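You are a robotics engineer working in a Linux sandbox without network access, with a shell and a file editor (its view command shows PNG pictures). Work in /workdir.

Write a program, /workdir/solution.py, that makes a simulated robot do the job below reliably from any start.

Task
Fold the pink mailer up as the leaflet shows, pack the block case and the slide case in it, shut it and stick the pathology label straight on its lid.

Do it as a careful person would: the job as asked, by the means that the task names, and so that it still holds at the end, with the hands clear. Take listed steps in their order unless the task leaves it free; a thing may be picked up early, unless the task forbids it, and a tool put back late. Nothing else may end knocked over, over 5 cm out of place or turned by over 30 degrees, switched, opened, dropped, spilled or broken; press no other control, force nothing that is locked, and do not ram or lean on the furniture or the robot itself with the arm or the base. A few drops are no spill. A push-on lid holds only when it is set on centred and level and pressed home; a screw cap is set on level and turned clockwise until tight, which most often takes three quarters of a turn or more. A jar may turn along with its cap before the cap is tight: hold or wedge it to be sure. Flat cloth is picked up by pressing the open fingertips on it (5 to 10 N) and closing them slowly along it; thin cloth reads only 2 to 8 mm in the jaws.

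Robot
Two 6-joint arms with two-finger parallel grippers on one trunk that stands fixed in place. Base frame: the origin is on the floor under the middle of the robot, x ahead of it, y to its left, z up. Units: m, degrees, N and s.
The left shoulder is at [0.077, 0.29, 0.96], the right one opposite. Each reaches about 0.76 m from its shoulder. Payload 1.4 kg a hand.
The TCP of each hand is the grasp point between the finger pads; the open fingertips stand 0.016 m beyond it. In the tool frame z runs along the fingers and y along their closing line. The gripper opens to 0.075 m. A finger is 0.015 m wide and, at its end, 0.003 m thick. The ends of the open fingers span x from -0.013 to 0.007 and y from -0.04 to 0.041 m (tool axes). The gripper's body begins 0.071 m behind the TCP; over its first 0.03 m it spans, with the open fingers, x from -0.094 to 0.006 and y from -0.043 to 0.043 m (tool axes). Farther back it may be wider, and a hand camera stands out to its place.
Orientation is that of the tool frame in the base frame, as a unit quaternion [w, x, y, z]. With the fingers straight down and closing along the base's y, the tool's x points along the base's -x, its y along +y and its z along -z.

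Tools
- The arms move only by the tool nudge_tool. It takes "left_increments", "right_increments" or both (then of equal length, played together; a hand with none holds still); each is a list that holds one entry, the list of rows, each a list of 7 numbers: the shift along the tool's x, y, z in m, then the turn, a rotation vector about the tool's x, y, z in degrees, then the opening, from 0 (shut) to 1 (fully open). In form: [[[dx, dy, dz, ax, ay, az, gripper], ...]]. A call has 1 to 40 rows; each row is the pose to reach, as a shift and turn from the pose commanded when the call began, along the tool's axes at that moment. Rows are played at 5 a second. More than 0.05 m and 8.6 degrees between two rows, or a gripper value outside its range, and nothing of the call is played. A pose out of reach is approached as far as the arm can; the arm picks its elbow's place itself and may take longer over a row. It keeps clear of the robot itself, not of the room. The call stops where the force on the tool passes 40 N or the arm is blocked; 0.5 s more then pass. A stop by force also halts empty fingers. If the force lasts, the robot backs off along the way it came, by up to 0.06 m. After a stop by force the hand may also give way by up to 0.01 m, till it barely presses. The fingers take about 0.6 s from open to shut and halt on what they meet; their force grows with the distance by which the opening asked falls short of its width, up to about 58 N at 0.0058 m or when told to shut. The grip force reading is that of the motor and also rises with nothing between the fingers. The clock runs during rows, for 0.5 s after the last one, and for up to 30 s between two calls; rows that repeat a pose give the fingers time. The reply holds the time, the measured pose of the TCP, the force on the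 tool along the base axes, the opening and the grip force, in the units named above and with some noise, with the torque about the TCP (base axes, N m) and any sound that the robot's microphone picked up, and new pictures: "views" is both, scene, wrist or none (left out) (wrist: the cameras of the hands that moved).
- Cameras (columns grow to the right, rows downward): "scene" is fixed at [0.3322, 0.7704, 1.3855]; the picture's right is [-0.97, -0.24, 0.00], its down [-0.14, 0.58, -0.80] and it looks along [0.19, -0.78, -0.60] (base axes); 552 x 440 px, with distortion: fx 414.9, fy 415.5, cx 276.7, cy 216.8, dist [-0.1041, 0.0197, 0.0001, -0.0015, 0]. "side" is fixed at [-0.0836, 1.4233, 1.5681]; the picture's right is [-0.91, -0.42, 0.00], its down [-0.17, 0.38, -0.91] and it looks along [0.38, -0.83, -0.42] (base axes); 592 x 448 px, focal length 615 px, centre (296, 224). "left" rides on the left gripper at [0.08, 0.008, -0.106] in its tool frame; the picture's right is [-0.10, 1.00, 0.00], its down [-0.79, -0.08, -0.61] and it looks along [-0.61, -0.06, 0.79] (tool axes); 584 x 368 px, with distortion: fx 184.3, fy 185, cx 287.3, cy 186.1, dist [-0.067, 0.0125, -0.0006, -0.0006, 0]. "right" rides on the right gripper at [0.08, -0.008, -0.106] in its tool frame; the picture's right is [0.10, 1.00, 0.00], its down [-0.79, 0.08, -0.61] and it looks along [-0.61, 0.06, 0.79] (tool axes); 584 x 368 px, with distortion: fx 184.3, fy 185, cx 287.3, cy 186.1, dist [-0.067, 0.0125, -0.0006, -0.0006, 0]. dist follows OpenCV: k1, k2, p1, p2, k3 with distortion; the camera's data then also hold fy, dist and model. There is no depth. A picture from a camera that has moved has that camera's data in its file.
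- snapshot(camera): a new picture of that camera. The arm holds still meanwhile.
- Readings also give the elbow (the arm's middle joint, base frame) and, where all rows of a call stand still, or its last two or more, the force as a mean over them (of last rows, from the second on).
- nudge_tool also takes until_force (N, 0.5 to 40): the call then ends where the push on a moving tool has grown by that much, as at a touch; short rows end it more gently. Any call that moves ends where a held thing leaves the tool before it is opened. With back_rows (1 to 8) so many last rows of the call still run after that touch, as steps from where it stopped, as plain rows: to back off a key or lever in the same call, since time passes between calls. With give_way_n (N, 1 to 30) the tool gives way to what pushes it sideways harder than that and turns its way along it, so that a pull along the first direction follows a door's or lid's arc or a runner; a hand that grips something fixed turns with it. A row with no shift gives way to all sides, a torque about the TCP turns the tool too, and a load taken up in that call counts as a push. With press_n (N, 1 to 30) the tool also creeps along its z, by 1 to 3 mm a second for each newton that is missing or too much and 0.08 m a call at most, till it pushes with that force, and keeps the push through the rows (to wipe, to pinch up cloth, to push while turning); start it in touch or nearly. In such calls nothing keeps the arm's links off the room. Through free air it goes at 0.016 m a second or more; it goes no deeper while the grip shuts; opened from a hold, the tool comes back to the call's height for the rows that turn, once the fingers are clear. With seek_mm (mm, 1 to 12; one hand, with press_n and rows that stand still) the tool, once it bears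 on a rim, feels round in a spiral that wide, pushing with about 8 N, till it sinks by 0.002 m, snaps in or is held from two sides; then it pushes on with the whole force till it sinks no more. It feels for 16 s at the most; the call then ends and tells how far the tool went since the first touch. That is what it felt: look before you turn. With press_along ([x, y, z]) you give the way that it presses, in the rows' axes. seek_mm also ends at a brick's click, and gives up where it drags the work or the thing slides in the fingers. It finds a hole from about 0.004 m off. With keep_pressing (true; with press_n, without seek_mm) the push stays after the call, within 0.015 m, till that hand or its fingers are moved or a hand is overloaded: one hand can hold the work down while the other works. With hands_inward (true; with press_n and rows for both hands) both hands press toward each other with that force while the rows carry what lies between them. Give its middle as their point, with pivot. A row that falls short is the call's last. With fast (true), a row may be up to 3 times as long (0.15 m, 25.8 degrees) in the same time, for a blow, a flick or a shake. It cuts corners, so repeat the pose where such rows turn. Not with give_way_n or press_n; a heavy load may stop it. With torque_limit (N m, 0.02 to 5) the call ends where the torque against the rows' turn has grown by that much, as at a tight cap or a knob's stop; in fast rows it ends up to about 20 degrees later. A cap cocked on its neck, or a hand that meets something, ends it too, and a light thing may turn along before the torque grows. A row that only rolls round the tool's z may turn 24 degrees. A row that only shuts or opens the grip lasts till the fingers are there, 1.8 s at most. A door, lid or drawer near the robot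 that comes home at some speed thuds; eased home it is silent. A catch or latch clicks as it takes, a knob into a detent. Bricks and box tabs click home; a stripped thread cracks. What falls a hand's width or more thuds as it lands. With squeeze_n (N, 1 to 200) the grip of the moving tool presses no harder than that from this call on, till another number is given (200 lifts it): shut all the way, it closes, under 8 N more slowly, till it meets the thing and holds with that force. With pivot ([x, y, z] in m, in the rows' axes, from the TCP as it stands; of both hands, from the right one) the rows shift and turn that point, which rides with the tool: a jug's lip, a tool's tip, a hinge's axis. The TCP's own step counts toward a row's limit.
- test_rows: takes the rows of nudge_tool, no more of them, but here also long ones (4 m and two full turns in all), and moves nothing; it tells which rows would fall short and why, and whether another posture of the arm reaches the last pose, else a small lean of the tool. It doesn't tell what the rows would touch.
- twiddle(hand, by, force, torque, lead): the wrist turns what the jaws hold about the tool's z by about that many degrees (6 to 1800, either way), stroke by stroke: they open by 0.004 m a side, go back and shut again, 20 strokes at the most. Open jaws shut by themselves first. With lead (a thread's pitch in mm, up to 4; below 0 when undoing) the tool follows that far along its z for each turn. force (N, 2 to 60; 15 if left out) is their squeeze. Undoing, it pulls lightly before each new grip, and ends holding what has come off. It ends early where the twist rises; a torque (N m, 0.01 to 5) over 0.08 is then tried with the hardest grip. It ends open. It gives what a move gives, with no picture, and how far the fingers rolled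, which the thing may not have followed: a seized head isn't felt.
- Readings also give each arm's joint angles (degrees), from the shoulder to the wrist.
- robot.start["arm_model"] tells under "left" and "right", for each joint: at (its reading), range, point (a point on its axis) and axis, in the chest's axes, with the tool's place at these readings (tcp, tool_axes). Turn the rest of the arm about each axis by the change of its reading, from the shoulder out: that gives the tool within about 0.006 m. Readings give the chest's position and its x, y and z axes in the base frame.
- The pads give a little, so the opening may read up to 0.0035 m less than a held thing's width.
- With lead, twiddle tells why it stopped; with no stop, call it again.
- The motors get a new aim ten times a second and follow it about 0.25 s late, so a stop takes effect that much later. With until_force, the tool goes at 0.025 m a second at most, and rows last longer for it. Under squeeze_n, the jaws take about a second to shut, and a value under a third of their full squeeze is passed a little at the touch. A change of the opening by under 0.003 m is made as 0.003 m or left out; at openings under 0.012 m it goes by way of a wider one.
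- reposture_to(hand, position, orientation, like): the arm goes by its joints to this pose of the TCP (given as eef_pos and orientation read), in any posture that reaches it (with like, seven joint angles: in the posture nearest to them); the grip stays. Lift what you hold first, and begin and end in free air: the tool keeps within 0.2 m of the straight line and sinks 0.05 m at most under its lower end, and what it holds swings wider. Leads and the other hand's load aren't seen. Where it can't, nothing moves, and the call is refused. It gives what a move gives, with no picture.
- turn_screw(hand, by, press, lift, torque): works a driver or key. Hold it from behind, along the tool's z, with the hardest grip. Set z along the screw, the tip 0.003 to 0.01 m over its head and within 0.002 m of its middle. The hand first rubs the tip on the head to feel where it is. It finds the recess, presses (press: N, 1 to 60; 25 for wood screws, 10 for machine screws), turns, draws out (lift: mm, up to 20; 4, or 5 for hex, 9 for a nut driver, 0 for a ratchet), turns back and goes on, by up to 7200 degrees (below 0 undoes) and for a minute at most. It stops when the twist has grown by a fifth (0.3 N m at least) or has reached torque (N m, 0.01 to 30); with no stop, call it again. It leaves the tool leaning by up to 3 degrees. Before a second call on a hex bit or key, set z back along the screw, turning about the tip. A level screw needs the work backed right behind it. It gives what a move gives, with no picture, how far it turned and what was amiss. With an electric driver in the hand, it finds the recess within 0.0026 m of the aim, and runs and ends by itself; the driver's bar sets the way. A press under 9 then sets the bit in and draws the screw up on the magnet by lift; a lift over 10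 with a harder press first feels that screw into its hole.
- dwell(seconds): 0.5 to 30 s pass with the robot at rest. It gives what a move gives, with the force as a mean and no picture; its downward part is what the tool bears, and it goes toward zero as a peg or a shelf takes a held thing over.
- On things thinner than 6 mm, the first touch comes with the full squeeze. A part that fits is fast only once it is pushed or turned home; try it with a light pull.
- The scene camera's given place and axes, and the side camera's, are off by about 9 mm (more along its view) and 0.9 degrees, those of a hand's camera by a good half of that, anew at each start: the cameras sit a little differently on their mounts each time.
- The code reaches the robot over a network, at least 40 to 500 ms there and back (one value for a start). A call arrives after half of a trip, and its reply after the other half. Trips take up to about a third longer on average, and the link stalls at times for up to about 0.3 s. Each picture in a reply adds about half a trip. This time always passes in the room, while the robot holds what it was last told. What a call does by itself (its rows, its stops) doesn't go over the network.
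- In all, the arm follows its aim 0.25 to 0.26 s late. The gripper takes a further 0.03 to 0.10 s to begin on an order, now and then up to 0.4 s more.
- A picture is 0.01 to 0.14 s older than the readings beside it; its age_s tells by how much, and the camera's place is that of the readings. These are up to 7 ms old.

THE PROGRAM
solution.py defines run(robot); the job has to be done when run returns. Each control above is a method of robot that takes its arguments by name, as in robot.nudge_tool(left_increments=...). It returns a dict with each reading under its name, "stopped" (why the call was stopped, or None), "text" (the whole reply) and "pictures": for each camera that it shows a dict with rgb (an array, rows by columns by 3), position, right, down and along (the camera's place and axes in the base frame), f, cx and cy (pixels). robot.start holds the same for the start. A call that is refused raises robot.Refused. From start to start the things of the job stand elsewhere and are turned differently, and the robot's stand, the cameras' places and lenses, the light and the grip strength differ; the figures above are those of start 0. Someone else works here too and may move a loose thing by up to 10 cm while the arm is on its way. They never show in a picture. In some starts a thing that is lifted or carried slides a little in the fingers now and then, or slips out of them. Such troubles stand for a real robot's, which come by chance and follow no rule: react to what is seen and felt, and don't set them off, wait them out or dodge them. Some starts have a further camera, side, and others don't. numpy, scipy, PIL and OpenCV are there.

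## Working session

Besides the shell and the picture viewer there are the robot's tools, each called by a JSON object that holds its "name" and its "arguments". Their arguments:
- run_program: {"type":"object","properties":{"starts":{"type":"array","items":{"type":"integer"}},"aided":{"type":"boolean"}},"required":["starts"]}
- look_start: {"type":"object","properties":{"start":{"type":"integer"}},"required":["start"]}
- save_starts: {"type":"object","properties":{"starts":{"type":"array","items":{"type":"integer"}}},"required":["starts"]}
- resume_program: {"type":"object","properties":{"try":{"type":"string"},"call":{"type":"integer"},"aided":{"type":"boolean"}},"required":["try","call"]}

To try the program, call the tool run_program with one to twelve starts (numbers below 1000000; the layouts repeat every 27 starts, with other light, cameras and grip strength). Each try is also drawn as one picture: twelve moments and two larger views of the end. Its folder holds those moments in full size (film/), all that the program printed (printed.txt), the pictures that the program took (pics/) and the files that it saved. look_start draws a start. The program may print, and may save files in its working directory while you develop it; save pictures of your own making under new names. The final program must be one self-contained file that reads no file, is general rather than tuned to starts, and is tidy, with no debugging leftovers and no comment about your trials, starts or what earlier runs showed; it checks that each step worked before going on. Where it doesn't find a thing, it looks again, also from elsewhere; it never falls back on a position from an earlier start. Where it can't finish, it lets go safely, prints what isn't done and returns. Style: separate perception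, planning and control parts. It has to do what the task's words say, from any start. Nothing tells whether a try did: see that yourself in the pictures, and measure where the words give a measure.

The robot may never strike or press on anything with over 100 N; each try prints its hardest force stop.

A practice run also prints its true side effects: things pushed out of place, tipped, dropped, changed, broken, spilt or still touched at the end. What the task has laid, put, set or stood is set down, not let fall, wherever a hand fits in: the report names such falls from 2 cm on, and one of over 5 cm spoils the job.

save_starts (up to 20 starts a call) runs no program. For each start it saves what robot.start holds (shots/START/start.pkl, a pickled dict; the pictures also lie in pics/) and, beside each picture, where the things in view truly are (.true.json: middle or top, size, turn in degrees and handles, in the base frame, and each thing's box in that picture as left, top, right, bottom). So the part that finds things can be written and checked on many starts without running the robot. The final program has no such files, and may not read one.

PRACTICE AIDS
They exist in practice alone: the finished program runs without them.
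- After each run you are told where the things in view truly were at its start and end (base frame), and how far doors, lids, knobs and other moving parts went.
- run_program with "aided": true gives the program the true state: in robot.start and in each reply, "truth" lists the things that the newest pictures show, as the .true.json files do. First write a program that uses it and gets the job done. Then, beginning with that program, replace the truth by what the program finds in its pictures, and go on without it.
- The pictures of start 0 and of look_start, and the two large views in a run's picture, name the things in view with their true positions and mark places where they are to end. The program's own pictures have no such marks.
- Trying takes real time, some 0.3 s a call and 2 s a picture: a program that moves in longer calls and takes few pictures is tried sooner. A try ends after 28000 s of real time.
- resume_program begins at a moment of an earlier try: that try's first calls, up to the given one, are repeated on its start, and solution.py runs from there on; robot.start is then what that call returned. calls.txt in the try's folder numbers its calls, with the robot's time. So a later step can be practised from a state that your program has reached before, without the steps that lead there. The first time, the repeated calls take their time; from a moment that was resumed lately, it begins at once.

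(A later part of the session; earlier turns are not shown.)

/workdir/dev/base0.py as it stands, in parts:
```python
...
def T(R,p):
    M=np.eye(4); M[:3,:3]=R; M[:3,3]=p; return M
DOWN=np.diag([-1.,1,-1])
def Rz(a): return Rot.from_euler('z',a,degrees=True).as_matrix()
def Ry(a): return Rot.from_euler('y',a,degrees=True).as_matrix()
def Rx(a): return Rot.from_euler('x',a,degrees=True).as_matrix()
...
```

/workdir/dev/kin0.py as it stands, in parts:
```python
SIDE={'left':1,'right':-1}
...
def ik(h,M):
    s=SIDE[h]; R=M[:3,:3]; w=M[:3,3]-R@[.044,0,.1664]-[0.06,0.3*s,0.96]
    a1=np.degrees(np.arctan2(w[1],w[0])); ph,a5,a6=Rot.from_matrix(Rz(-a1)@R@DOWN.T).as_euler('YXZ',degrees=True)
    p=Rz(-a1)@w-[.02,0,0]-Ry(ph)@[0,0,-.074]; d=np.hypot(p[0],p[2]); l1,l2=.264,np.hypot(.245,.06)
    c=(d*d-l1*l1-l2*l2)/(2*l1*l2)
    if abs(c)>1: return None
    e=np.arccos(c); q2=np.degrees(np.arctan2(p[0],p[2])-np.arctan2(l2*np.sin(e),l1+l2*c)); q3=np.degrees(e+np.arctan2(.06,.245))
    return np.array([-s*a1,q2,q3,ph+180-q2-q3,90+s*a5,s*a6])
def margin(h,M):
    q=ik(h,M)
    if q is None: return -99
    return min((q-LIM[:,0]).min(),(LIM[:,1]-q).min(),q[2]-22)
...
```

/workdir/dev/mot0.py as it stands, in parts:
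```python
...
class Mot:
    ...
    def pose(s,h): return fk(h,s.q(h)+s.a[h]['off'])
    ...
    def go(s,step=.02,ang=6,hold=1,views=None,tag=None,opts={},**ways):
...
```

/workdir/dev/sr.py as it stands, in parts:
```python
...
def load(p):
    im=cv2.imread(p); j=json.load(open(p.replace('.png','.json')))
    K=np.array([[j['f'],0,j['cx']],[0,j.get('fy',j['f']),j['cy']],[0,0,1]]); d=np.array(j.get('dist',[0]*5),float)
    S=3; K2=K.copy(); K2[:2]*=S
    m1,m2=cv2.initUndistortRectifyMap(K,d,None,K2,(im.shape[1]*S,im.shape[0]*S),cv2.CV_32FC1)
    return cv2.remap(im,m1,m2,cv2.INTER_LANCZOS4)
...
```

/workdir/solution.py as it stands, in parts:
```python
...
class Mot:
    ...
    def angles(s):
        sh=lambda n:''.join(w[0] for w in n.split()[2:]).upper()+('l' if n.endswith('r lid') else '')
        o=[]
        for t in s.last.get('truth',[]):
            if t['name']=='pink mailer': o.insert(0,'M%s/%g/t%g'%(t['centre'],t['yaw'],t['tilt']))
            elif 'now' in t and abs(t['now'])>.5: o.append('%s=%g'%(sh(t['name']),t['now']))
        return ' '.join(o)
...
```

```bash
cd /workdir; cat > dev/e10.py <<'E'
def run(robot):
    m=Mot(robot,{h:[0]*6 for h in SIDE}); rng=np.random.default_rng(1); out=[]
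    m.go(left=[T(DOWN,[.3,.3,.92])],right=[T(DOWN,[.3,-.45,.92])],step=.04)
    def rows(h,Ms):
        inv=np.linalg.inv(m.a[h]['cmd']); return [[[*map(float,(inv@M)[:3,3]),*map(float,Rot.from_matrix((inv@M)[:3,:3]).as_rotvec(degrees=True)),g] for M in Ms]]
    rr=lambda s:Rx(-s*rng.uniform(-10,40))@Ry(-rng.uniform(-5,45))@Rz(-s*rng.choice([0,0,45,90,-30])+rng.uniform(-15,15))@DOWN
    g=0.
    for k in range(10):
        while 1:
            L=T(rr(1),[rng.uniform(.33,.46),rng.uniform(.04,.12),.84])
            if margin('left',L)>8: break
        m.go(left=[dict(M=L,g=k%2)],right=[dict(g=k%2)],step=.04,ang=8); n=0; g=float(k%2)
        while n<20:
            R=rr(-1); p=L[:3,3]+[rng.uniform(-.08,.08),0,rng.uniform(-.03,.04)]
            P=[T(R,p+[0,-d,0]) for d in np.linspace(.273,0,40)]
            if min(margin('right',M) for M in P[::4]+P[-1:])<4: continue
            r=robot.test_rows(right_increments=rows('right',P)); n+=1
            out.append((m.pose('left'),P,g,r['text']))
    pickle.dump(out,open('data.pkl','wb'))
E
cat dev/base0.py dev/kin0.py dev/mot0.py dev/e10.py > solution.py; python3 - <<'E'
exec(open('dev/base0.py').read()); exec(open('dev/kin0.py').read())
D=pickle.load(open('runs/015_start20/data.pkl','rb'))
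for P,g,t in D:
    if 'body' in t:
        for h in SIDE:
            if h+' hand' in t and 'body' in t.split(h+' hand')[1][:300]: print(h,P[h][0][:3,3],P[h][0][:3,2].round(2),P[h][0][:3,0].round(2),ik(h,P[h][0]).round(0),t[:60])
E
```

```text
right [ 0.2808 -0.0842  0.7823] [ 0.23  0.36 -0.91] [-0.96 -0.04 -0.26] [ 35.  16. 140.   0.  81.  32.] right hand would fall short: row 1, 2 (row 1: the arm would 
left [0.276  0.2644 0.7937] [ 0.37 -0.45 -0.82] [-0.89 -0.41 -0.18] [-16.   6. 155.   3.  58.  10.] left hand would fall short: row 1, 2, 3, 4, 5, 6, 7, 8, 9, 1
right [ 0.2707 -0.0755  0.7657] [ 0.66 -0.08 -0.75] [-0.75 -0.13 -0.65] [ 61.  23. 139.  -1. 128.  49.] right hand would fall short: row 1, 2, 3, 4, 5, 6, 7, 8, 9, 
right [ 0.3029 -0.1619  0.7669] [ 0.51  0.14 -0.85] [-0.8   0.45 -0.4 ] [ 26.  11. 158. -21.  95.  49.] right hand would fall short: row 1, 2, 3, 4, 5, 6, 7, 8, 9, 
right [ 0.2677 -0.1746  0.7844] [ 0.61 -0.08 -0.79] [-0.64  0.52 -0.56] [ 41.  -1. 164. -11. 118.  68.] right hand would fall short: row 1, 2, 3, 4, 5, 6, 7, 8, 9, 
left [0.2785 0.1635 0.7943] [ 0.47 -0.15 -0.87] [-0.61  0.66 -0.44] [ 40.   2. 154.  -3. 101.  -6.] left hand would fall short: row 1, 2, 3, 4, 5, 6, 7, 8, 9, 1
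right [ 0.3018 -0.1765  0.8091] [ 0.61  0.43 -0.66] [-0.77  0.17 -0.61] [ 14.  -1. 169. -35.  74.  21.] left hand would fall short: row 1, 2, 3, 4, 5, 6, 7, 8, 9, 1
left [0.2714 0.2043 0.7628] [ 0.36 -0.52 -0.78] [-0.75 -0.65  0.09] [ -6.  22. 162. -25.  56.  43.] left hand would fall short: row 1, 2, 3, 4, 5, 6, 7, 8, 9, 1
left [0.2814 0.2085 0.7776] [ 0.27 -0.51 -0.81] [-0.94 -0.34 -0.1 ] [ -2.  15. 153.  -5.  58.  20.] left hand would fall short: row 1, 2, 3, 4, 5, 6, 7, 8, 9, 1
```

{"name": "run_program", "arguments": {"starts": [20], "aided": true}}

```text
start 20: the program ran to its end; ended at 88 s after 211 calls; force stops 0; side effects: none; picture: runs/016_start20/film.png
truly, at the start (base frame, m): pink mailer middle [0.389, 0.033, 0.741], turned -87.0 degrees; block case middle [0.563, -0.236, 0.758], turned -87.0 degrees; pink mailer inside top [0.393, 0.034, 0.743], turned -87.0 degrees; slide case middle [0.491, -0.24, 0.757], turned -87.0 degrees; pathology label middle [0.664, -0.231, 0.823], turned -87.0 degrees; pink mailer front wall middle [0.306, 0.029, 0.741], turned to 0.0 degrees (shut 90.0, open 0.0); pink mailer left front ear middle [0.303, 0.132, 0.741], turned to -0.0 degrees (shut 90.0, open 0.0); pink mailer right front ear middle [0.312, -0.073, 0.741], turned to -0.0 degrees (shut 90.0, open 0.0); pink mailer left outer wall middle [0.384, 0.148, 0.741], turned to -0.0 degrees (shut 90.0, open 0.0); pink mailer right outer wall middle [0.395, -0.081, 0.741], turned to -0.0 degrees (shut 90.0, open 0.0); pink mailer right inner wall middle [0.398, -0.15, 0.741], turned to -0.0 degrees (shut 90.0, open 0.0); pink mailer left wall top middle [0.382, 0.183, 0.741], turned to -0.0 degrees (shut 90.0, open 0.0); pink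 mailer right wall top middle [0.396, -0.116, 0.741], turned to -0.0 degrees (shut 90.0, open 0.0); pink mailer back wall middle [0.472, 0.037, 0.741], turned to -0.0 degrees (shut 90.0, open 0.0); pink mailer left inner wall middle [0.38, 0.217, 0.741], turned to -0.0 degrees (shut 90.0, open 0.0); pink mailer left back ear middle [0.466, 0.14, 0.741], turned to 0.0 degrees (shut 90.0, open 0.0)
truly, at the end (base frame, m): pink mailer middle [0.389, 0.033, 0.741], turned -87.0 degrees; block case middle [0.563, -0.236, 0.758], turned -87.0 degrees; pink mailer inside top [0.393, 0.034, 0.743], turned -87.0 degrees; slide case middle [0.491, -0.24, 0.757], turned -87.0 degrees; pathology label middle [0.664, -0.231, 0.823], turned -87.0 degrees; pink mailer left back ear middle [0.466, 0.14, 0.741], turned to 0.0 degrees (shut 90.0, open 0.0); pink mailer back wall middle [0.472, 0.037, 0.741], turned to -0.0 degrees (shut 90.0, open 0.0); pink mailer left outer wall middle [0.384, 0.148, 0.741], turned to -0.0 degrees (shut 90.0, open 0.0); pink mailer left wall top middle [0.382, 0.183, 0.741], turned to -0.0 degrees (shut 90.0, open 0.0); pink mailer left lid wing middle [0.549, 0.136, 0.741], turned to 0.0 degrees (shut 90.0, open 0.0); pink mailer lid middle [0.553, 0.041, 0.741], turned to -0.0 degrees (shut 90.0, open 0.0); pink mailer left inner wall middle [0.38, 0.217, 0.741], turned to -0.0 degrees (shut 90.0, open 0.0); pink mailer left front ear middle [0.303, 0.132, 0.741], turned to -0.0 degrees (shut 90.0, open 0.0); pink mailer front wall middle [0.306, 0.029, 0.741], turned to 0.0 degrees (shut 90.0, open 0.0); pink mailer right back ear middle [0.475, -0.065, 0.741], turned to 0.0 degrees (shut 90.0, open 0.0); pink mailer right outer wall middle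 [0.395, -0.081, 0.741], turned to -0.0 degrees (shut 90.0, open 0.0)
truly, parts that move: pink mailer front wall turns from 90 (shut) to 0 (open) degrees: 0 at the start, 0 to 0 on the way, 0 at the end; pink mailer left front ear turns from 90 (shut) to 0 (open) degrees: -0 at the start, -0 to -0 on the way, -0 at the end; pink mailer right front ear turns from 90 (shut) to 0 (open) degrees: -0 at the start, -0 to -0 on the way, -0 at the end; pink mailer left outer wall turns from 90 (shut) to 0 (open) degrees: -0 at the start, -0 to -0 on the way, -0 at the end; pink mailer right outer wall turns from 90 (shut) to 0 (open) degrees: -0 at the start, -0 to -0 on the way, -0 at the end; pink mailer right inner wall turns from 90 (shut) to 0 (open) degrees: -0 at the start, -0 to -0 on the way, -0 at the end; pink mailer left wall top turns from 90 (shut) to 0 (open) degrees: -0 at the start, -0 to -0 on the way, -0 at the end; pink mailer right wall top turns from 90 (shut) to 0 (open) degrees: -0 at the start, -0 to -0 on the way, -0 at the end
```

```bash
cd /workdir; cat > dev/an5.py <<'E'
exec(open('dev/base0.py').read()); exec(open('dev/kin0.py').read())
import re
from scipy.spatial import cKDTree
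def hand_pts(g,ds=6):
    P=[]
    Z=[16,0,-12,-24,-36,-48,-54,-60]; XB=[-4,-16,-28,-40,-52,-74,-90,-94]; TH=[2.5,4,7,11,15,21,23,25]
    for z in np.r_[np.arange(16,-60,-ds)]:
        xb=np.interp(-z,-np.array(Z),XB); th=np.interp(-z,-np.array(Z),TH)
        for x in np.linspace(xb,7,max(2,int((7-xb)/ds)+1)):
            for s in(1,-1):
                for y in(0,th): P.append((x,s*(g*37.5+y),z))
    for x in np.arange(-95,9,ds*1.4):
        for y in np.linspace(-44,44,9):
            for z in(-60,-75,-90,-101):
                if z in(-60,-101) or abs(y)>43 or x<-94 or x>3: P.append((x,y,z))
    for z in range(-105,-200,-12):
        for a in np.arange(0,6.28,.4): P.append((-44+30*np.cos(a),30*np.sin(a),z))
    for x in(68,80,92):
        for y in(-20,0,20):
            for z in(-96,-110,-128): P.append((x,y,z))
    for x in range(-14,70,10): P.append((x,0,-125))
    return np.array(P)/1000
if __name__=='__main__':
  D=pickle.load(open('runs/016_start20/data.pkl','rb')); res=[]
  for L,P,g,t in D:
    H=hand_pts(g); A=cKDTree(H@L[:3,:3].T+L[:3,3])
    m=re.search(r'row (\d+): the arm would meet the other',t)
    if m:
        i=int(m.group(1))-1
        if i==0: continue
        d,j=A.query(H@P[i-1][:3,:3].T+P[i-1][:3,3]); k=d.argmin(); res.append((d[k]*1e3,*(H[k]*1e3),*(H[j[k]]*1e3),g))
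    elif 'every' in t:
        d=min(A.query(H@M[:3,:3].T+M[:3,3])[0].min() for M in P[-10:]); print('free',round(d*1e3),end='; ')
  R=np.array(sorted(res)); print(len(R),np.percentile(R[:,0],[0,10,25,50,75,90,100])); print(R[-14:].round(0)); print(R[:8].round(0))
E
python3 dev/an5.py
```

```text
free 1; free 3; free 2; free 3; free 2; free 0; free 1; free 0; free 0; free 3; free 1; free 1; free 2; free 1; free 1; free 1; free 1; free 1; free 3; free 1; free 1; free 1; free 1; free 1; free 1; free 1; free 1; free 1; free 1; free 2; free 8; free 2; free 1; free 1; free 3; free 1; free 2; free 1; free 2; free 9; free 1; free 0; free 0; free 1; free 1; free 0; free 1; free 1; free 0; free 1; free 2; free 1; free 1; free 1; free 3; free 1; free 0; free 1; free 4; free 1; free 1; free 2; free 1; free 3; free 1; free 1; free 1; free 2; free 3; free 1; free 2; free 5; free 1; free 1; free 1; free 1; free 0; free 0; free 1; free 1; free 1; free 1; free 0; free 0; free 1; 114 [ 0.4854  0.8196  1.2113  1.6915  2.6834 11.0651 67.7033]
[[   8.  -45.   30. -129.   92.  -20.  -96.    1.]
 [   8.  -36.   44.  -60.    6.  -44.  -90.    0.]
 [  12.  -95.   44.  -60.  -19.  -44. -101.    0.]
 [  18.    6.   44.  -75.    6.  -44.  -75.    0.]
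 [  20.  -53.   44.  -75.    6.  -44.  -60.    0.]
 [  20.  -95.   44.  -60.    6.  -44.  -90.    0.]
 [  22.  -53.   44.  -60.  -19.  -44.  -75.    0.]
 [  23.   68.   20.  -96.    6.  -44.  -90.    0.]
 [  28.   92.   20.  -96.   92.  -20. -128.    0.]
 [  30.    6.   44. -101.  -53.  -44.  -60.    0.]
 [  37.    6.   44.  -60.    6.  -44. -101.    0.]
 [  37.   -3.   44.  -90.    6.  -44. -101.    0.]
 [  43.  -95.  -44. -101.   80.  -20.  -96.    0.]
 [  68.  -95.   44.  -90.   -3.  -44. -101.    0.]]
[[  0. -17.  38. -32.   7. -38. -38.   1.]
 [  1. -48.  38. -50.   6.   0. -90.   1.]
 [  1. -95. -11. -60. -11. -22. -60.   0.]
 [  1. -95. -11. -75. -53. -44. -60.   1.]
 [  1. -70.  44. -75. -11. -38. -44.   1.]
 [  1. -36.  38. -32.   6. -11. -60.   1.]
 [  1. -54. -56. -44. -48. -56. -44.   1.]
 [  1. -11.  38. -26. -24. -38. -26.   1.]]
```

```bash
cd /workdir; cat > /tmp/t.py <<'E'
exec(open('dev/an5.py').read().split("if __name__")[0])
def chain(h,M):
    q=ik(h,M); s=SIDE[h]; R1=Rz(-s*q[0]); b=np.array([0.06,0.3*s,0.96]); p1=np.array([0.02,0,0])+Ry(q[1])@[0,0,.264]; p2=p1+Ry(q[1]+q[2]-90)@[.245,0,.06]; p3=p2+Ry(q[1]+q[2]+q[3]-180)@[0,0,-.074]
    return [b+R1@p1,b+R1@p2,b+R1@p3,(M@[-.044,0,-.1,1])[:3],(M@[-.044,0,-.06,1])[:3],M[:3,3]]
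def segs(c): return [np.linspace(a,b,15) for a,b in zip(c[:-1],c[1:])]
def dm(L,R): return np.array([[np.linalg.norm(a[:,None]-b[None],axis=2).min() for b in segs(chain('right',R))] for a in segs(chain('left',L))])*1e3
D=pickle.load(open('runs/016_start20/data.pkl','rb')); hit=[]; free=[]
for L,P,g,t in D:
    m=re.search(r'row (\d+): the arm would meet the other',t)
    if m and int(m.group(1))>1:
        i=int(m.group(1))-1; hit.append(dm(L,P[i])); free+=[dm(L,M) for M in P[max(0,i-3):i]]
    elif 'every' in t: free+=[dm(L,M) for M in P[-6:]]
hit=np.array(hit); free=np.array(free); mn=free.min(0); print(mn.round(0))
r=(hit-mn); k=r.reshape(len(r),-1).argmin(1); print(np.bincount(k,minlength=25).reshape(5,5)); print(np.sort(r.reshape(len(r),-1).min(1)).round(0))
E
python3 /tmp/t.py
```

```text
[[ 70.  70. 115. 141. 147.]
 [109. 108.  96.  86.  86.]
 [146. 101.  65.  51.  51.]
 [155. 101.  59.  27.  22.]
 [167. 106.  59.  27.   3.]]
[[ 0  0  0 21  0]
 [ 0 19 11  0  0]
 [34  7  4  2  0]
 [ 2  1  0  0  0]
 [ 0  4  5  0  4]]
[-7. -6. -6. -6. -6. -6. -6. -5. -5. -4. -3. -1. -1. -1. -1. -1. -0. -0.  0.  0.  1.  2.  2.  3.  3.  3.  3.  3.  4.  4.  6.  6.  6.  6.  7.  7.  7.  8.  8.
  8.  8.  9.  9.  9. 10. 10. 10. 10. 10. 10. 11. 11. 11. 11. 11. 11. 11. 11. 12. 12. 13. 13. 14. 14. 14. 14. 14. 15. 16. 17. 17. 17. 18. 18. 18. 18. 18. 18.
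 19. 19. 19. 19. 19. 20. 20. 20. 20. 20. 20. 21. 21. 21. 23. 23. 23. 23. 25. 25. 25. 26. 26. 26. 27. 29. 29. 32. 37. 42. 45. 48. 48. 50. 55. 94.]
```

```bash
cd /workdir
mkdir -p src; cat > src/a_geom.py <<'E'
"""Fold a mailer, pack two cases in it, shut it and label it.

Lengths are in mm and angles in degrees; metres occur only where the robot is spoken to.
The mailer's frame has x to its right, y toward its lid and z up from the table.
"""
from collections import namedtuple

import cv2
import numpy as np
from scipy.ndimage import map_coordinates
from scipy.optimize import least_squares
from scipy.spatial import cKDTree
from scipy.spatial.transform import Rotation

# ----------------------------------------------------------------------------------------------
# Geometry
# ----------------------------------------------------------------------------------------------

X, Y, Z = np.eye(3)


class Failure(Exception):
    """A step could not be done."""


def sin(angle):
    return np.sin(np.radians(angle))


def cos(angle):
    return np.cos(np.radians(angle))


def unit(vector):
    return vector / np.maximum(np.linalg.norm(vector, axis=-1, keepdims=True), 1e-9)


def wrap(angle, period=360):
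    return (angle + period / 2) % period - period / 2


def turn(axis, angle):
    """Rotation matrix about a unit axis."""
    x, y, z = axis
    cross = np.array([[0, -z, y], [z, 0, -x], [-y, x, 0]])
    return np.eye(3) + sin(angle) * cross + (1 - cos(angle)) * cross @ cross


def pose(rotation=np.eye(3), position=(0, 0, 0)):
    matrix = np.eye(4)
    matrix[:3, :3], matrix[:3, 3] = rotation, position
    return matrix


def inverse(matrix):
    return pose(matrix[:3, :3].T, -matrix[:3, :3].T @ matrix[:3, 3])


def apply(matrix, points):
    return np.asarray(points, float) @ matrix[:3, :3].T + matrix[:3, 3]


def shifted(matrix, shift):
    return pose(matrix[:3, :3], matrix[:3, 3] + shift)


def to_twist(matrix):
    return np.r_[matrix[:3, 3], Rotation.from_matrix(matrix[:3, :3]).as_rotvec(degrees=True)]


def from_twist(twist):
    return pose(turn(unit(np.asarray(twist[3:], float)), np.linalg.norm(twist[3:])), twist[:3])


def blend(start, end, share):
    return start @ from_twist(to_twist(inverse(start) @ end) * share)


def apart(first, second):
    """Distance and angle between two poses."""
    twist = to_twist(inverse(first) @ second)
    return np.linalg.norm(twist[:3]), np.linalg.norm(twist[3:])


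def flat_pose(x, y, yaw, z):
    return pose(turn(Z, yaw), (x, y, z))


def yaw_of(matrix):
    return np.degrees(np.arctan2(matrix[1, 0], matrix[0, 0]))


def outline_distance(outline, points):
    """Distance in the plane from points to a polygon, negative inside it."""
    edges = np.roll(outline, -1, 0) - outline
    offsets = points[:, None] - outline
    along = np.clip((offsets * edges).sum(2) / (edges ** 2).sum(1), 0, 1)
    distance = np.linalg.norm(offsets - along[..., None] * edges, axis=2).min(1)
    spans = (offsets[..., 1] >= 0) != (offsets[..., 1] >= edges[:, 1])
    left = (edges[:, 0] * offsets[..., 1] > edges[:, 1] * offsets[..., 0]) == (edges[:, 1] > 0)
    return np.where((spans & left).sum(1) % 2, -distance, distance)


# ----------------------------------------------------------------------------------------------
# The mailer
# ----------------------------------------------------------------------------------------------

CARD = 3.0
HALF_CARD = CARD / 2
SIDES = {'right': 1, 'left': -1}
Panel = namedtuple('Panel', 'parent hinge outward outline')


def build_panels():
    """Every panel as it lies in the flat blank, parents first."""
    panels = {}

    def add(name, parent, hinge, outward, outline, flip=(1, 1)):
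        panels[name] = Panel(parent, np.r_[np.multiply(hinge, flip), HALF_CARD],
                             np.r_[np.multiply(outward, flip), 0], np.multiply(outline, flip) * 1.0)

    def both_halves(half):
        return half + [(-x, y) for x, y in reversed(half)]

    add('floor', None, (0, 0), (0, 1), both_halves([(83.3, -51.5), (83.3, 51.5)]))
    add('front', 'floor', (0, -51.5), (0, -1),
        both_halves([(80, -51.5), (80, -114.5), (10.5, -114.5), (8.5, -108.5), (3.5, -105)]))
    add('back', 'floor', (0, 51.5), (0, 1), both_halves([(80, 51.5), (80, 114.5)]))
    add('lid', 'back', (0, 114.5), (0, 1), both_halves([(72.3, 114.5), (72.3, 214)]))
    add('tuck', 'lid', (0, 214), (0, 1),
        both_halves([(68.3, 214), (68.3, 250), (66, 259), (58, 267.5), (48, 270.3)]))
    for side, sign in SIDES.items():
        for wall, flip in (('front', -1), ('back', 1)):
            add(f'{side} {wall} ear', wall, (80, 83), (1, 0),
                [(80, 54.5), (124, 54.5), (128.3, 58), (128.3, 95.5), (104, 111), (80, 111.5)],
                (sign, flip))
        add(f'{side} outer', 'floor', (83.3, 0), (1, 0),
            [(83.3, -52), (146.3, -52), (146.3, 52), (83.3, 52)], (sign, 1))
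        add(f'{side} top', f'{side} outer', (146.3, 0), (1, 0),
            [(146.3, -48.8), (153.1, -48.8), (153.1, 48.8), (146.3, 48.8)], (sign, 1))
        add(f'{side} inner', f'{side} top', (153.1, 0), (1, 0),
            [(153.1, -48.8), (215, -45.5), (215, 45.5), (153.1, 48.8)], (sign, 1))
        add(f'{side} wing', 'lid', (72.3, 170), (1, 0),
            [(72.3, 117), (80, 118.5), (92, 123.5), (103, 131), (116, 145), (126.5, 160),
             (126.5, 187.5), (72.3, 206.4)], (sign, 1))
    return panels


PANELS = build_panels()
CREASES = [name for name in PANELS if name != 'floor']


class Mailer:
    """Where the mailer stands and how far each crease is folded."""

    def __init__(self, place, angles=None):
        self.place = place
        self.angles = dict(angles or dict.fromkeys(CREASES, 0.0))

    def folded(self, angles):
        return Mailer(self.place, {**self.angles, **angles})

    def frames(self):
        """For each panel, the pose that takes it from the flat blank to the base frame."""
        frames = {'floor': self.place}
        for name in CREASES:
            parent, hinge, (x, y, _), _ = PANELS[name]
            rotation = turn((y, -x, 0), self.angles[name])
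            frames[name] = frames[parent] @ pose(rotation, hinge - rotation @ hinge)
        return frames

    def point(self, name, x, y, z=HALF_CARD):
        """A point given in the flat blank, where it now is."""
        return apply(self.frames()[name], (x, y, z))

    def distance(self, points, skip=()):
        """The least distance from some points to the card."""
        least = np.inf
        for name, frame in self.frames().items():
            if name in skip:
                continue
            outline = PANELS[name].outline
            local = apply(inverse(frame), points) - (0, 0, HALF_CARD)
            beside = np.maximum(outline.min(0) - local[:, :2], local[:, :2] - outline.max(0))
            local = local[np.maximum(beside.max(1), abs(local[:, 2])) < min(least, 40)]
            if len(local):
                beside = np.maximum(outline_distance(outline, local[:, :2]), 0)
                least = min(least, np.hypot(beside, local[:, 2]).min())
        return min(least - HALF_CARD, 40)


E
cat > src/b_kin.py <<'E'
# ----------------------------------------------------------------------------------------------
# The arms
# ----------------------------------------------------------------------------------------------

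HANDS = ('left', 'right')
OTHER = {'left': 'right', 'right': 'left'}
DOWN = np.diag([-1.0, 1, -1])
JOINT_RANGE = np.array([[-148, 173], [-88, 118], [22, 175], [-88, 88], [2, 178], [-118, 118]])
JOINT_PLAY = np.array([0.37, 1.2, 0.8, 0.75, 0.68, 0.73])
JOINT_STIFFNESS = np.array([80, 80, 80, 10, 10, 10]) * 1000.0
UPPER_ARM, FOREARM, WRIST_LINK = np.array([0, 0, 264]), np.array([245, 0, 60]), np.array([0, 0, -74])
WRIST_TO_TCP = np.array([44, 0, 166.4])
STROKE = 75.0
TIP = np.array([1.5, 0, 16])
FINGER_Z = np.array([-60, -54, -48, -36, -24, -12, 0, 16])
FINGER_BACK = np.array([-94, -90, -74, -52, -40, -28, -16, -4])
FINGER_THICKNESS = np.array([25, 23, 21, 15, 11, 7, 4, 2.5])


def shoulder(hand):
    return np.array([60, -300 * SIDES[hand], 960])


def links(hand, joints):
    """The elbow, the two wrist joints and the tool's rotation."""
    sign = -SIDES[hand]
    swing = turn(Z, -sign * joints[0])
    pitch = swing @ turn(Y, joints[1] + joints[2] + joints[3] - 180)
    elbow = shoulder(hand) + swing @ (20 * X + turn(Y, joints[1]) @ UPPER_ARM)
    wrist = elbow + swing @ turn(Y, joints[1] + joints[2] - 90) @ FOREARM
    rotation = pitch @ turn(X, sign * (joints[4] - 90)) @ turn(Z, sign * joints[5]) @ DOWN
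    return elbow, wrist, wrist + pitch @ WRIST_LINK, rotation


def forward(hand, joints):
    _, _, wrist, rotation = links(hand, joints)
    return pose(rotation, wrist + rotation @ WRIST_TO_TCP)


def solve(hand, tool):
    """The joint angles for a pose of the tool, or None beyond the arm's length."""
    sign = -SIDES[hand]
    wrist = apply(tool, -WRIST_TO_TCP) - shoulder(hand)
    swing = np.degrees(np.arctan2(wrist[1], wrist[0]))
    back = turn(Z, -swing)
    rest = back @ tool[:3, :3] @ DOWN
    pitch, tilt, roll = np.degrees([np.arctan2(rest[0, 2], rest[2, 2]),
                                    -np.arcsin(np.clip(rest[1, 2], -1, 1)),
                                    np.arctan2(rest[1, 0], rest[1, 1])])
    x, _, z = back @ wrist - 20 * X - turn(Y, pitch) @ WRIST_LINK
    upper, fore = np.linalg.norm(UPPER_ARM), np.linalg.norm(FOREARM)
    cosine = (x * x + z * z - upper ** 2 - fore ** 2) / (2 * upper * fore)
    if abs(cosine) > 1:
        return None
    bend = np.arccos(cosine)
    lift = np.degrees(np.arctan2(x, z) - np.arctan2(fore * np.sin(bend), upper + fore * cosine))
    elbow = np.degrees(bend + np.arctan2(FOREARM[2], FOREARM[0]))
    return np.array([-sign * swing, lift, elbow, pitch + 180 - lift - elbow,
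                     90 + sign * tilt, sign * roll])


def joint_room(hand, tool):
    """How many degrees the joint nearest to its limit has left."""
    joints = solve(hand, tool)
    if joints is None:
        return -90.0
    return min((joints - JOINT_RANGE[:, 0]).min(), (JOINT_RANGE[:, 1] - joints).min())


def tip_jacobian(hand, joints):
    """The fingertips' shift for each radian of each joint."""
    tip = apply(forward(hand, joints), TIP)
    steps = [apply(forward(hand, joints + 0.01 * row), TIP) - tip for row in np.eye(6)]
    return np.array(steps).T / np.radians(0.01)


def finger_cloud():
    points = []
    for z in np.arange(16, -60, -5.0):
        back, thickness = np.interp(z, FINGER_Z, FINGER_BACK), np.interp(z, FINGER_Z, FINGER_THICKNESS)
        for x in np.linspace(back, 7, int((7 - back) / 7) + 2):
            points += [(x, 0, z), (x, thickness, z)]
    return np.array(points)


def body_cloud():
    palm = [(x, y, z) for x in np.linspace(-95, 8, 12) for y in np.linspace(-44, 44, 10)
            for z in (-60, -74, -88, -101) if z == -60 or abs(y) == 44 or x in (-95, 8)]
    wrist = [(-44 + 32 * cos(a), 32 * sin(a), z) for a in range(0, 360, 30) for z in range(-110, -200, -14)]
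    camera = [(x, y, z) for x in (68, 81, 94) for y in (-22, -8, 8, 22) for z in (-92, -110, -128)]
    stalk = [(x, 0, -125) for x in range(-10, 68, 10)]
    return np.array(palm + wrist + camera + stalk, float)


FINGER_CLOUD, BODY_CLOUD = finger_cloud(), body_cloud()


def hand_cloud(gap):
    """Points on the hand's surface in the tool frame, with the jaws that far apart."""
    finger = FINGER_CLOUD + (0, gap / 2, 0)
    return np.vstack([finger, finger * (1, -1, 1), BODY_CLOUD])


def arms_apart(tools):
    """The room left before the robot would hold one arm off the other."""
    parts = []
    for hand in HANDS:
        elbow, pitch, yaw, rotation = links(hand, solve(hand, tools[hand]))
        parts.append([np.linspace(a, b, 6) for a, b in
                      ((elbow, pitch), (pitch, yaw), (yaw, yaw + 66 * rotation[:, 2]))])
    needed = np.array([[150, 160, 170], [160, 125, 120], [170, 120, 85]])
    return min(np.linalg.norm(a[:, None] - b, axis=2).min() - needed[i, j]
               for i, a in enumerate(parts[0]) for j, b in enumerate(parts[1]))


E
cat > src/c_ctl.py <<'E'
# ----------------------------------------------------------------------------------------------
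# Control
# ----------------------------------------------------------------------------------------------

# A place on a path: the tool's true pose, the gap of the jaws, the force that the tips are to
# exert, and the mm per row or the number of rows in which to get there. None keeps what was.
Way = namedtuple('Way', 'tool gap force step rows', defaults=(None, None, None, 20.0, None))
NO_FORCE = np.zeros(3)


def read_tool(reply, hand):
    w, x, y, z = reply[f'{hand}_orientation']
    return pose(Rotation.from_quat([x, y, z, w]).as_matrix(), np.multiply(reply[f'{hand}_eef_pos'], 1000))


class Arm:
    """One arm's readings, its last orders and what is known of its errors."""

    def __init__(self, hand, reply):
        self.hand = hand
        self.offsets = np.zeros(6)
        self.read(reply)
        self.restart(read_tool(reply, hand))
        self.gap = self.width

    def read(self, reply):
        self.joints = solve(self.hand, read_tool(reply, self.hand))
        self.width = reply[f'{self.hand}_grip_width'] * 1000

    def restart(self, command):
        self.command, self.goal, self.force, self.lead = command, self.tool, NO_FORCE, np.zeros(6)

    @property
    def tool(self):
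        return forward(self.hand, self.joints + self.offsets)

    def expand(self, ways):
        """One (tool, gap, force) for each row."""
        rows, (tool, gap, force) = [], (self.goal, self.gap, self.force)
        for way in ways:
            end = [old if new is None else new for old, new in zip((tool, gap, force), way)]
            distance, angle = apart(tool, end[0])
            count = way.rows or max(1, int(np.ceil(max(distance / way.step, angle / 7))))
            for share in np.arange(1, count + 1) / count:
                rows.append((blend(tool, end[0], share), gap + (end[1] - gap) * share,
                             force + (end[2] - force) * share))
            tool, gap, force = end
        return rows

    def commands(self, rows):
        """The poses to order so that the soft, sticking joints follow the rows."""
        if self.force.any():
            joints, lead = solve(self.hand, self.goal) - self.offsets, self.lead
        else:
            joints = self.joints
            lead = np.clip(solve(self.hand, self.command) - joints, -JOINT_PLAY, JOINT_PLAY)
        commands = []
        for tool, gap, force in rows:
            if joint_room(self.hand, tool) < -6:
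                raise Failure(f'a pose is out of the {self.hand} arm\'s reach')
            true = solve(self.hand, tool)
            lead = np.clip(lead + 10 * (true - self.offsets - joints), -JOINT_PLAY, JOINT_PLAY)
            joints = true - self.offsets
            aim = joints + lead
            if force.any():
                aim = aim + np.degrees(tip_jacobian(self.hand, true).T @ force / JOINT_STIFFNESS)
            commands.append((forward(self.hand, np.clip(aim, *(JOINT_RANGE + (0.5, -0.5)).T)), gap))
        (self.goal, self.gap, self.force), self.lead = rows[-1], lead
        return commands


class Arms(dict):
    """Moves both arms along paths."""

    def __init__(self, robot):
        super().__init__({hand: Arm(hand, robot.start) for hand in HANDS})
        self.robot = robot
        self.heard = ''

    def take(self, reply):
        for arm in self.values():
            arm.read(reply)
        self.heard += reply['text']
        return reply

    def move(self, hold=1, options=None, **paths):
        plans = {hand: self[hand].expand(ways) for hand, ways in paths.items()}
        count = max(map(len, plans.values())) + hold
        plans = {hand: self[hand].commands(rows + rows[-1:] * (count - len(rows)))
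                 for hand, rows in plans.items()}
        rows = {hand: [] for hand in plans}
        last = {hand: self[hand].command for hand in plans}
        for index in range(count):
            steps = [apart(last[hand], plans[hand][index][0]) for hand in plans]
            parts = int(max(max(distance / 48, angle / 8.4) for distance, angle in steps)) + 1
            for hand in plans:
                tool, gap = plans[hand][index]
                rows[hand] += [(blend(last[hand], tool, (part + 1) / parts), gap) for part in range(parts)]
                last[hand] = tool
        for first in range(0, len(rows[hand]), 40):
            self.play({hand: rows[hand][first:first + 40] for hand in rows}, options or {})

    def play(self, rows, options):
        increments = {}
        for hand, poses in rows.items():
            start = inverse(self[hand].command)
            increments[f'{hand}_increments'] = [[
                [*map(float, to_twist(start @ tool) / (1000, 1000, 1000, 1, 1, 1)),
                 float(np.clip(gap / STROKE, 0, 1))] for tool, gap in poses]]
            self[hand].command = poses[-1][0]
        reply = self.take(self.robot.nudge_tool(**increments, **options))
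        if reply['stopped'] or 'out of reach' in reply['text']:
            raise Failure(f'a move was cut short: {reply["stopped"] or "out of reach"}')

    def settle(self, *hands, within=1.0):
        """Repeat the goal until the readings agree with it."""
        for _ in range(3):
            off = [hand for hand in hands if
                   np.linalg.norm(apply(self[hand].tool, TIP) - apply(self[hand].goal, TIP)) > within]
            if not off:
                break
            self.move(**{hand: [Way()] for hand in off})

    def wait(self, seconds):
        self.take(self.robot.dwell(seconds=seconds))


E
cat > src/h.py <<'E'
# ---------------- development harness ----------------
import pickle, os, copy
np.set_printoptions(precision=1, suppress=True, linewidth=170)
TRUTH_NAME={n:'pink mailer '+{'front':'front wall','back':'back wall','tuck':'tuck flap'}.get(n,n.replace('outer','outer wall').replace('inner','inner wall').replace(' top',' wall top').replace(' wing',' lid wing')) for n in CREASES}
SHORT={n:{'front':'F','back':'B','lid':'Lid','tuck':'Tk'}.get(n,''.join(w[0] for w in n.split()).upper()) for n in CREASES}
OFF20={'left':[-0.26,0.24,0.19,-0.66,-0.73,-3.51],'right':[-0.32,0.16,0.36,-0.32,-0.59,-1.27]}
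class Spy:
    def __init__(s,robot,n=0):
        s.r=robot; s.start=robot.start; s.Refused=robot.Refused; s.n=n; s.truth={}; s.angles=dict.fromkeys(CREASES,0.); s.fresh=set(); s.time=0; s.note(robot.start); s.pics=[]
    def note(s,r):
        s.time=r.get('time',s.time)
        if 'left_ft_force' in r: s.last=r
        if r.get('truth'):
            s.fresh=set()
            for t in r['truth']: s.truth[t['name']]=t
            for n in CREASES:
                for t in r['truth']:
                    if t['name']==TRUTH_NAME[n]: s.angles[n]=t['now']; s.fresh.add(n)
    def __getattr__(s,name):
        f=getattr(s.r,name)
        def call(**k):
            r=f(**k); s.n+=1; s.note(r)
            if name!='test_rows':
                for l in r['text'].split('\n'):
                    if name!='snapshot' and not l.startswith(('left_','right_','chest','time','left joints','right joints','truth')): print('   >>',s.n,l[:160])
            return r
        return call
    def mailer(s):
        t=s.truth['pink mailer']; B=flat_pose(t['centre'][0]*1e3,t['centre'][1]*1e3,t['yaw'],740)
        return Mailer(B,s.angles)
    def text(s):
        t=s.truth.get('pink mailer')
        if not t: return ''
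        return 'M(%.0f %.0f %.0f|%g t%g) '%(*np.multiply(t['centre'],1e3)-(0,0,740),t['yaw'],t['tilt'])+' '.join('%s=%.0f%s'%(SHORT[n],a,'' if n in s.fresh else '?') for n,a in s.angles.items() if abs(a)>1.5)
def show(job,tag,*hands):
    s=job.arms.robot; Bi=inverse(job.mailer.place); f=lambda v:'['+' '.join('%.1f'%x for x in v)+']'; o=[]
    for h in hands:
        a=job.arms[h]; p=apply(Bi@a.tool,TIP)
        o.append('%s%s e%s F%s w%.1f'%(h[0].upper(),f(p),f(p-apply(Bi@a.goal,TIP)),f(Bi[:3,:3]@s.last[h+'_ft_force']),a.width))
    print(s.n,'%.0fs'%s.time,tag,*o,s.text(),flush=True)
def checkpoint(job,name):
    s=job.arms.robot; st={k:v for k,v in job.__dict__.items() if k not in('arms','eyes','robot')}
    pickle.dump(dict(n=s.n,arms=dict(job.arms),job=st,angles=s.angles,truth=s.truth,eyes={k:v for k,v in getattr(job,'eyes',job).__dict__.items() if k not in('arms','robot','eyes')}),open(f'ck_{name}.pkl','wb'))
    print(f'== checkpoint {name} call {s.n} {s.time:.0f}s',s.text(),flush=True)
def restore(job,path):
    d=pickle.load(open('/workdir/runs/'+path+'.pkl','rb')); s=job.arms.robot
    s.n=d['n']; s.angles=d['angles']; s.truth=d['truth']; s.note(s.start); job.__dict__.update(d['job'])
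    for h in HANDS: job.arms[h].__dict__.update(d['arms'][h].__dict__)
    if hasattr(job,'eyes'): job.eyes.__dict__.update(d['eyes'])
E
cat > mk <<'E'
#!/bin/bash
# ./mk main.py : builds solution.py from the modules, the harness and a main
cd /workdir; cat src/[a-g]_*.py src/h.py $1 > solution.py; python3 -m py_compile solution.py
E
chmod +x mk; cat > /tmp/t.py <<'E'
exec(open('src/a_geom.py').read()); exec(open('src/b_kin.py').read()); exec(open('src/c_ctl.py').read())
import pickle,time
r=pickle.load(open('shots/20/start.pkl','rb'))
for h in HANDS:
    q=solve(h,read_tool(r,h)); print(q.round(2),r[h+'_joint angles'],apart(forward(h,q),read_tool(r,h)),r[h+'_eef_pos'],r[h+'_orientation'])
m=Mailer(np.eye(4)).folded(dict.fromkeys(CREASES,90)); print(m.point('right inner',215,0),m.point('tuck',0,270),m.point('left back ear',-128,60), len(hand_cloud(0)))
t=time.time(); print(m.distance(hand_cloud(0)+(0,0,200)),time.time()-t)
print(outline_distance(PANELS['left wing'].outline,np.array([[-100,170.],[-140,170],[-60,170]])))
E
python3 /tmp/t.py
```

```text
[46.4  21.05 82.76 75.54 90.17 45.71] [46.4, 21.0, 0.0, 82.8, 75.5, 90.2, 45.7] (np.float64(1.2789769243681803e-13), np.float64(1.638730815901744e-14)) [0.2714, 0.0331, 0.9653] [0.005, 0.006, 1.0, -0.003]
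[10.94  6.37 93.32 79.86 89.5  10.71] [10.9, 6.4, 0.0, 93.4, 79.8, 89.5, 10.8] (np.float64(1.1718571004216928e-13), np.float64(4.525784711617942e-15)) [0.313, -0.2413, 0.9996] [0.003, -0.002, 1.0, 0.005]
[76.5  0.   2.6] [  0.  -48.    8.5] [-80.    3.5  10. ] 912
-0.9999999999999858 0.0019326210021972656
[-25.24965514  13.5         12.3       ]
```

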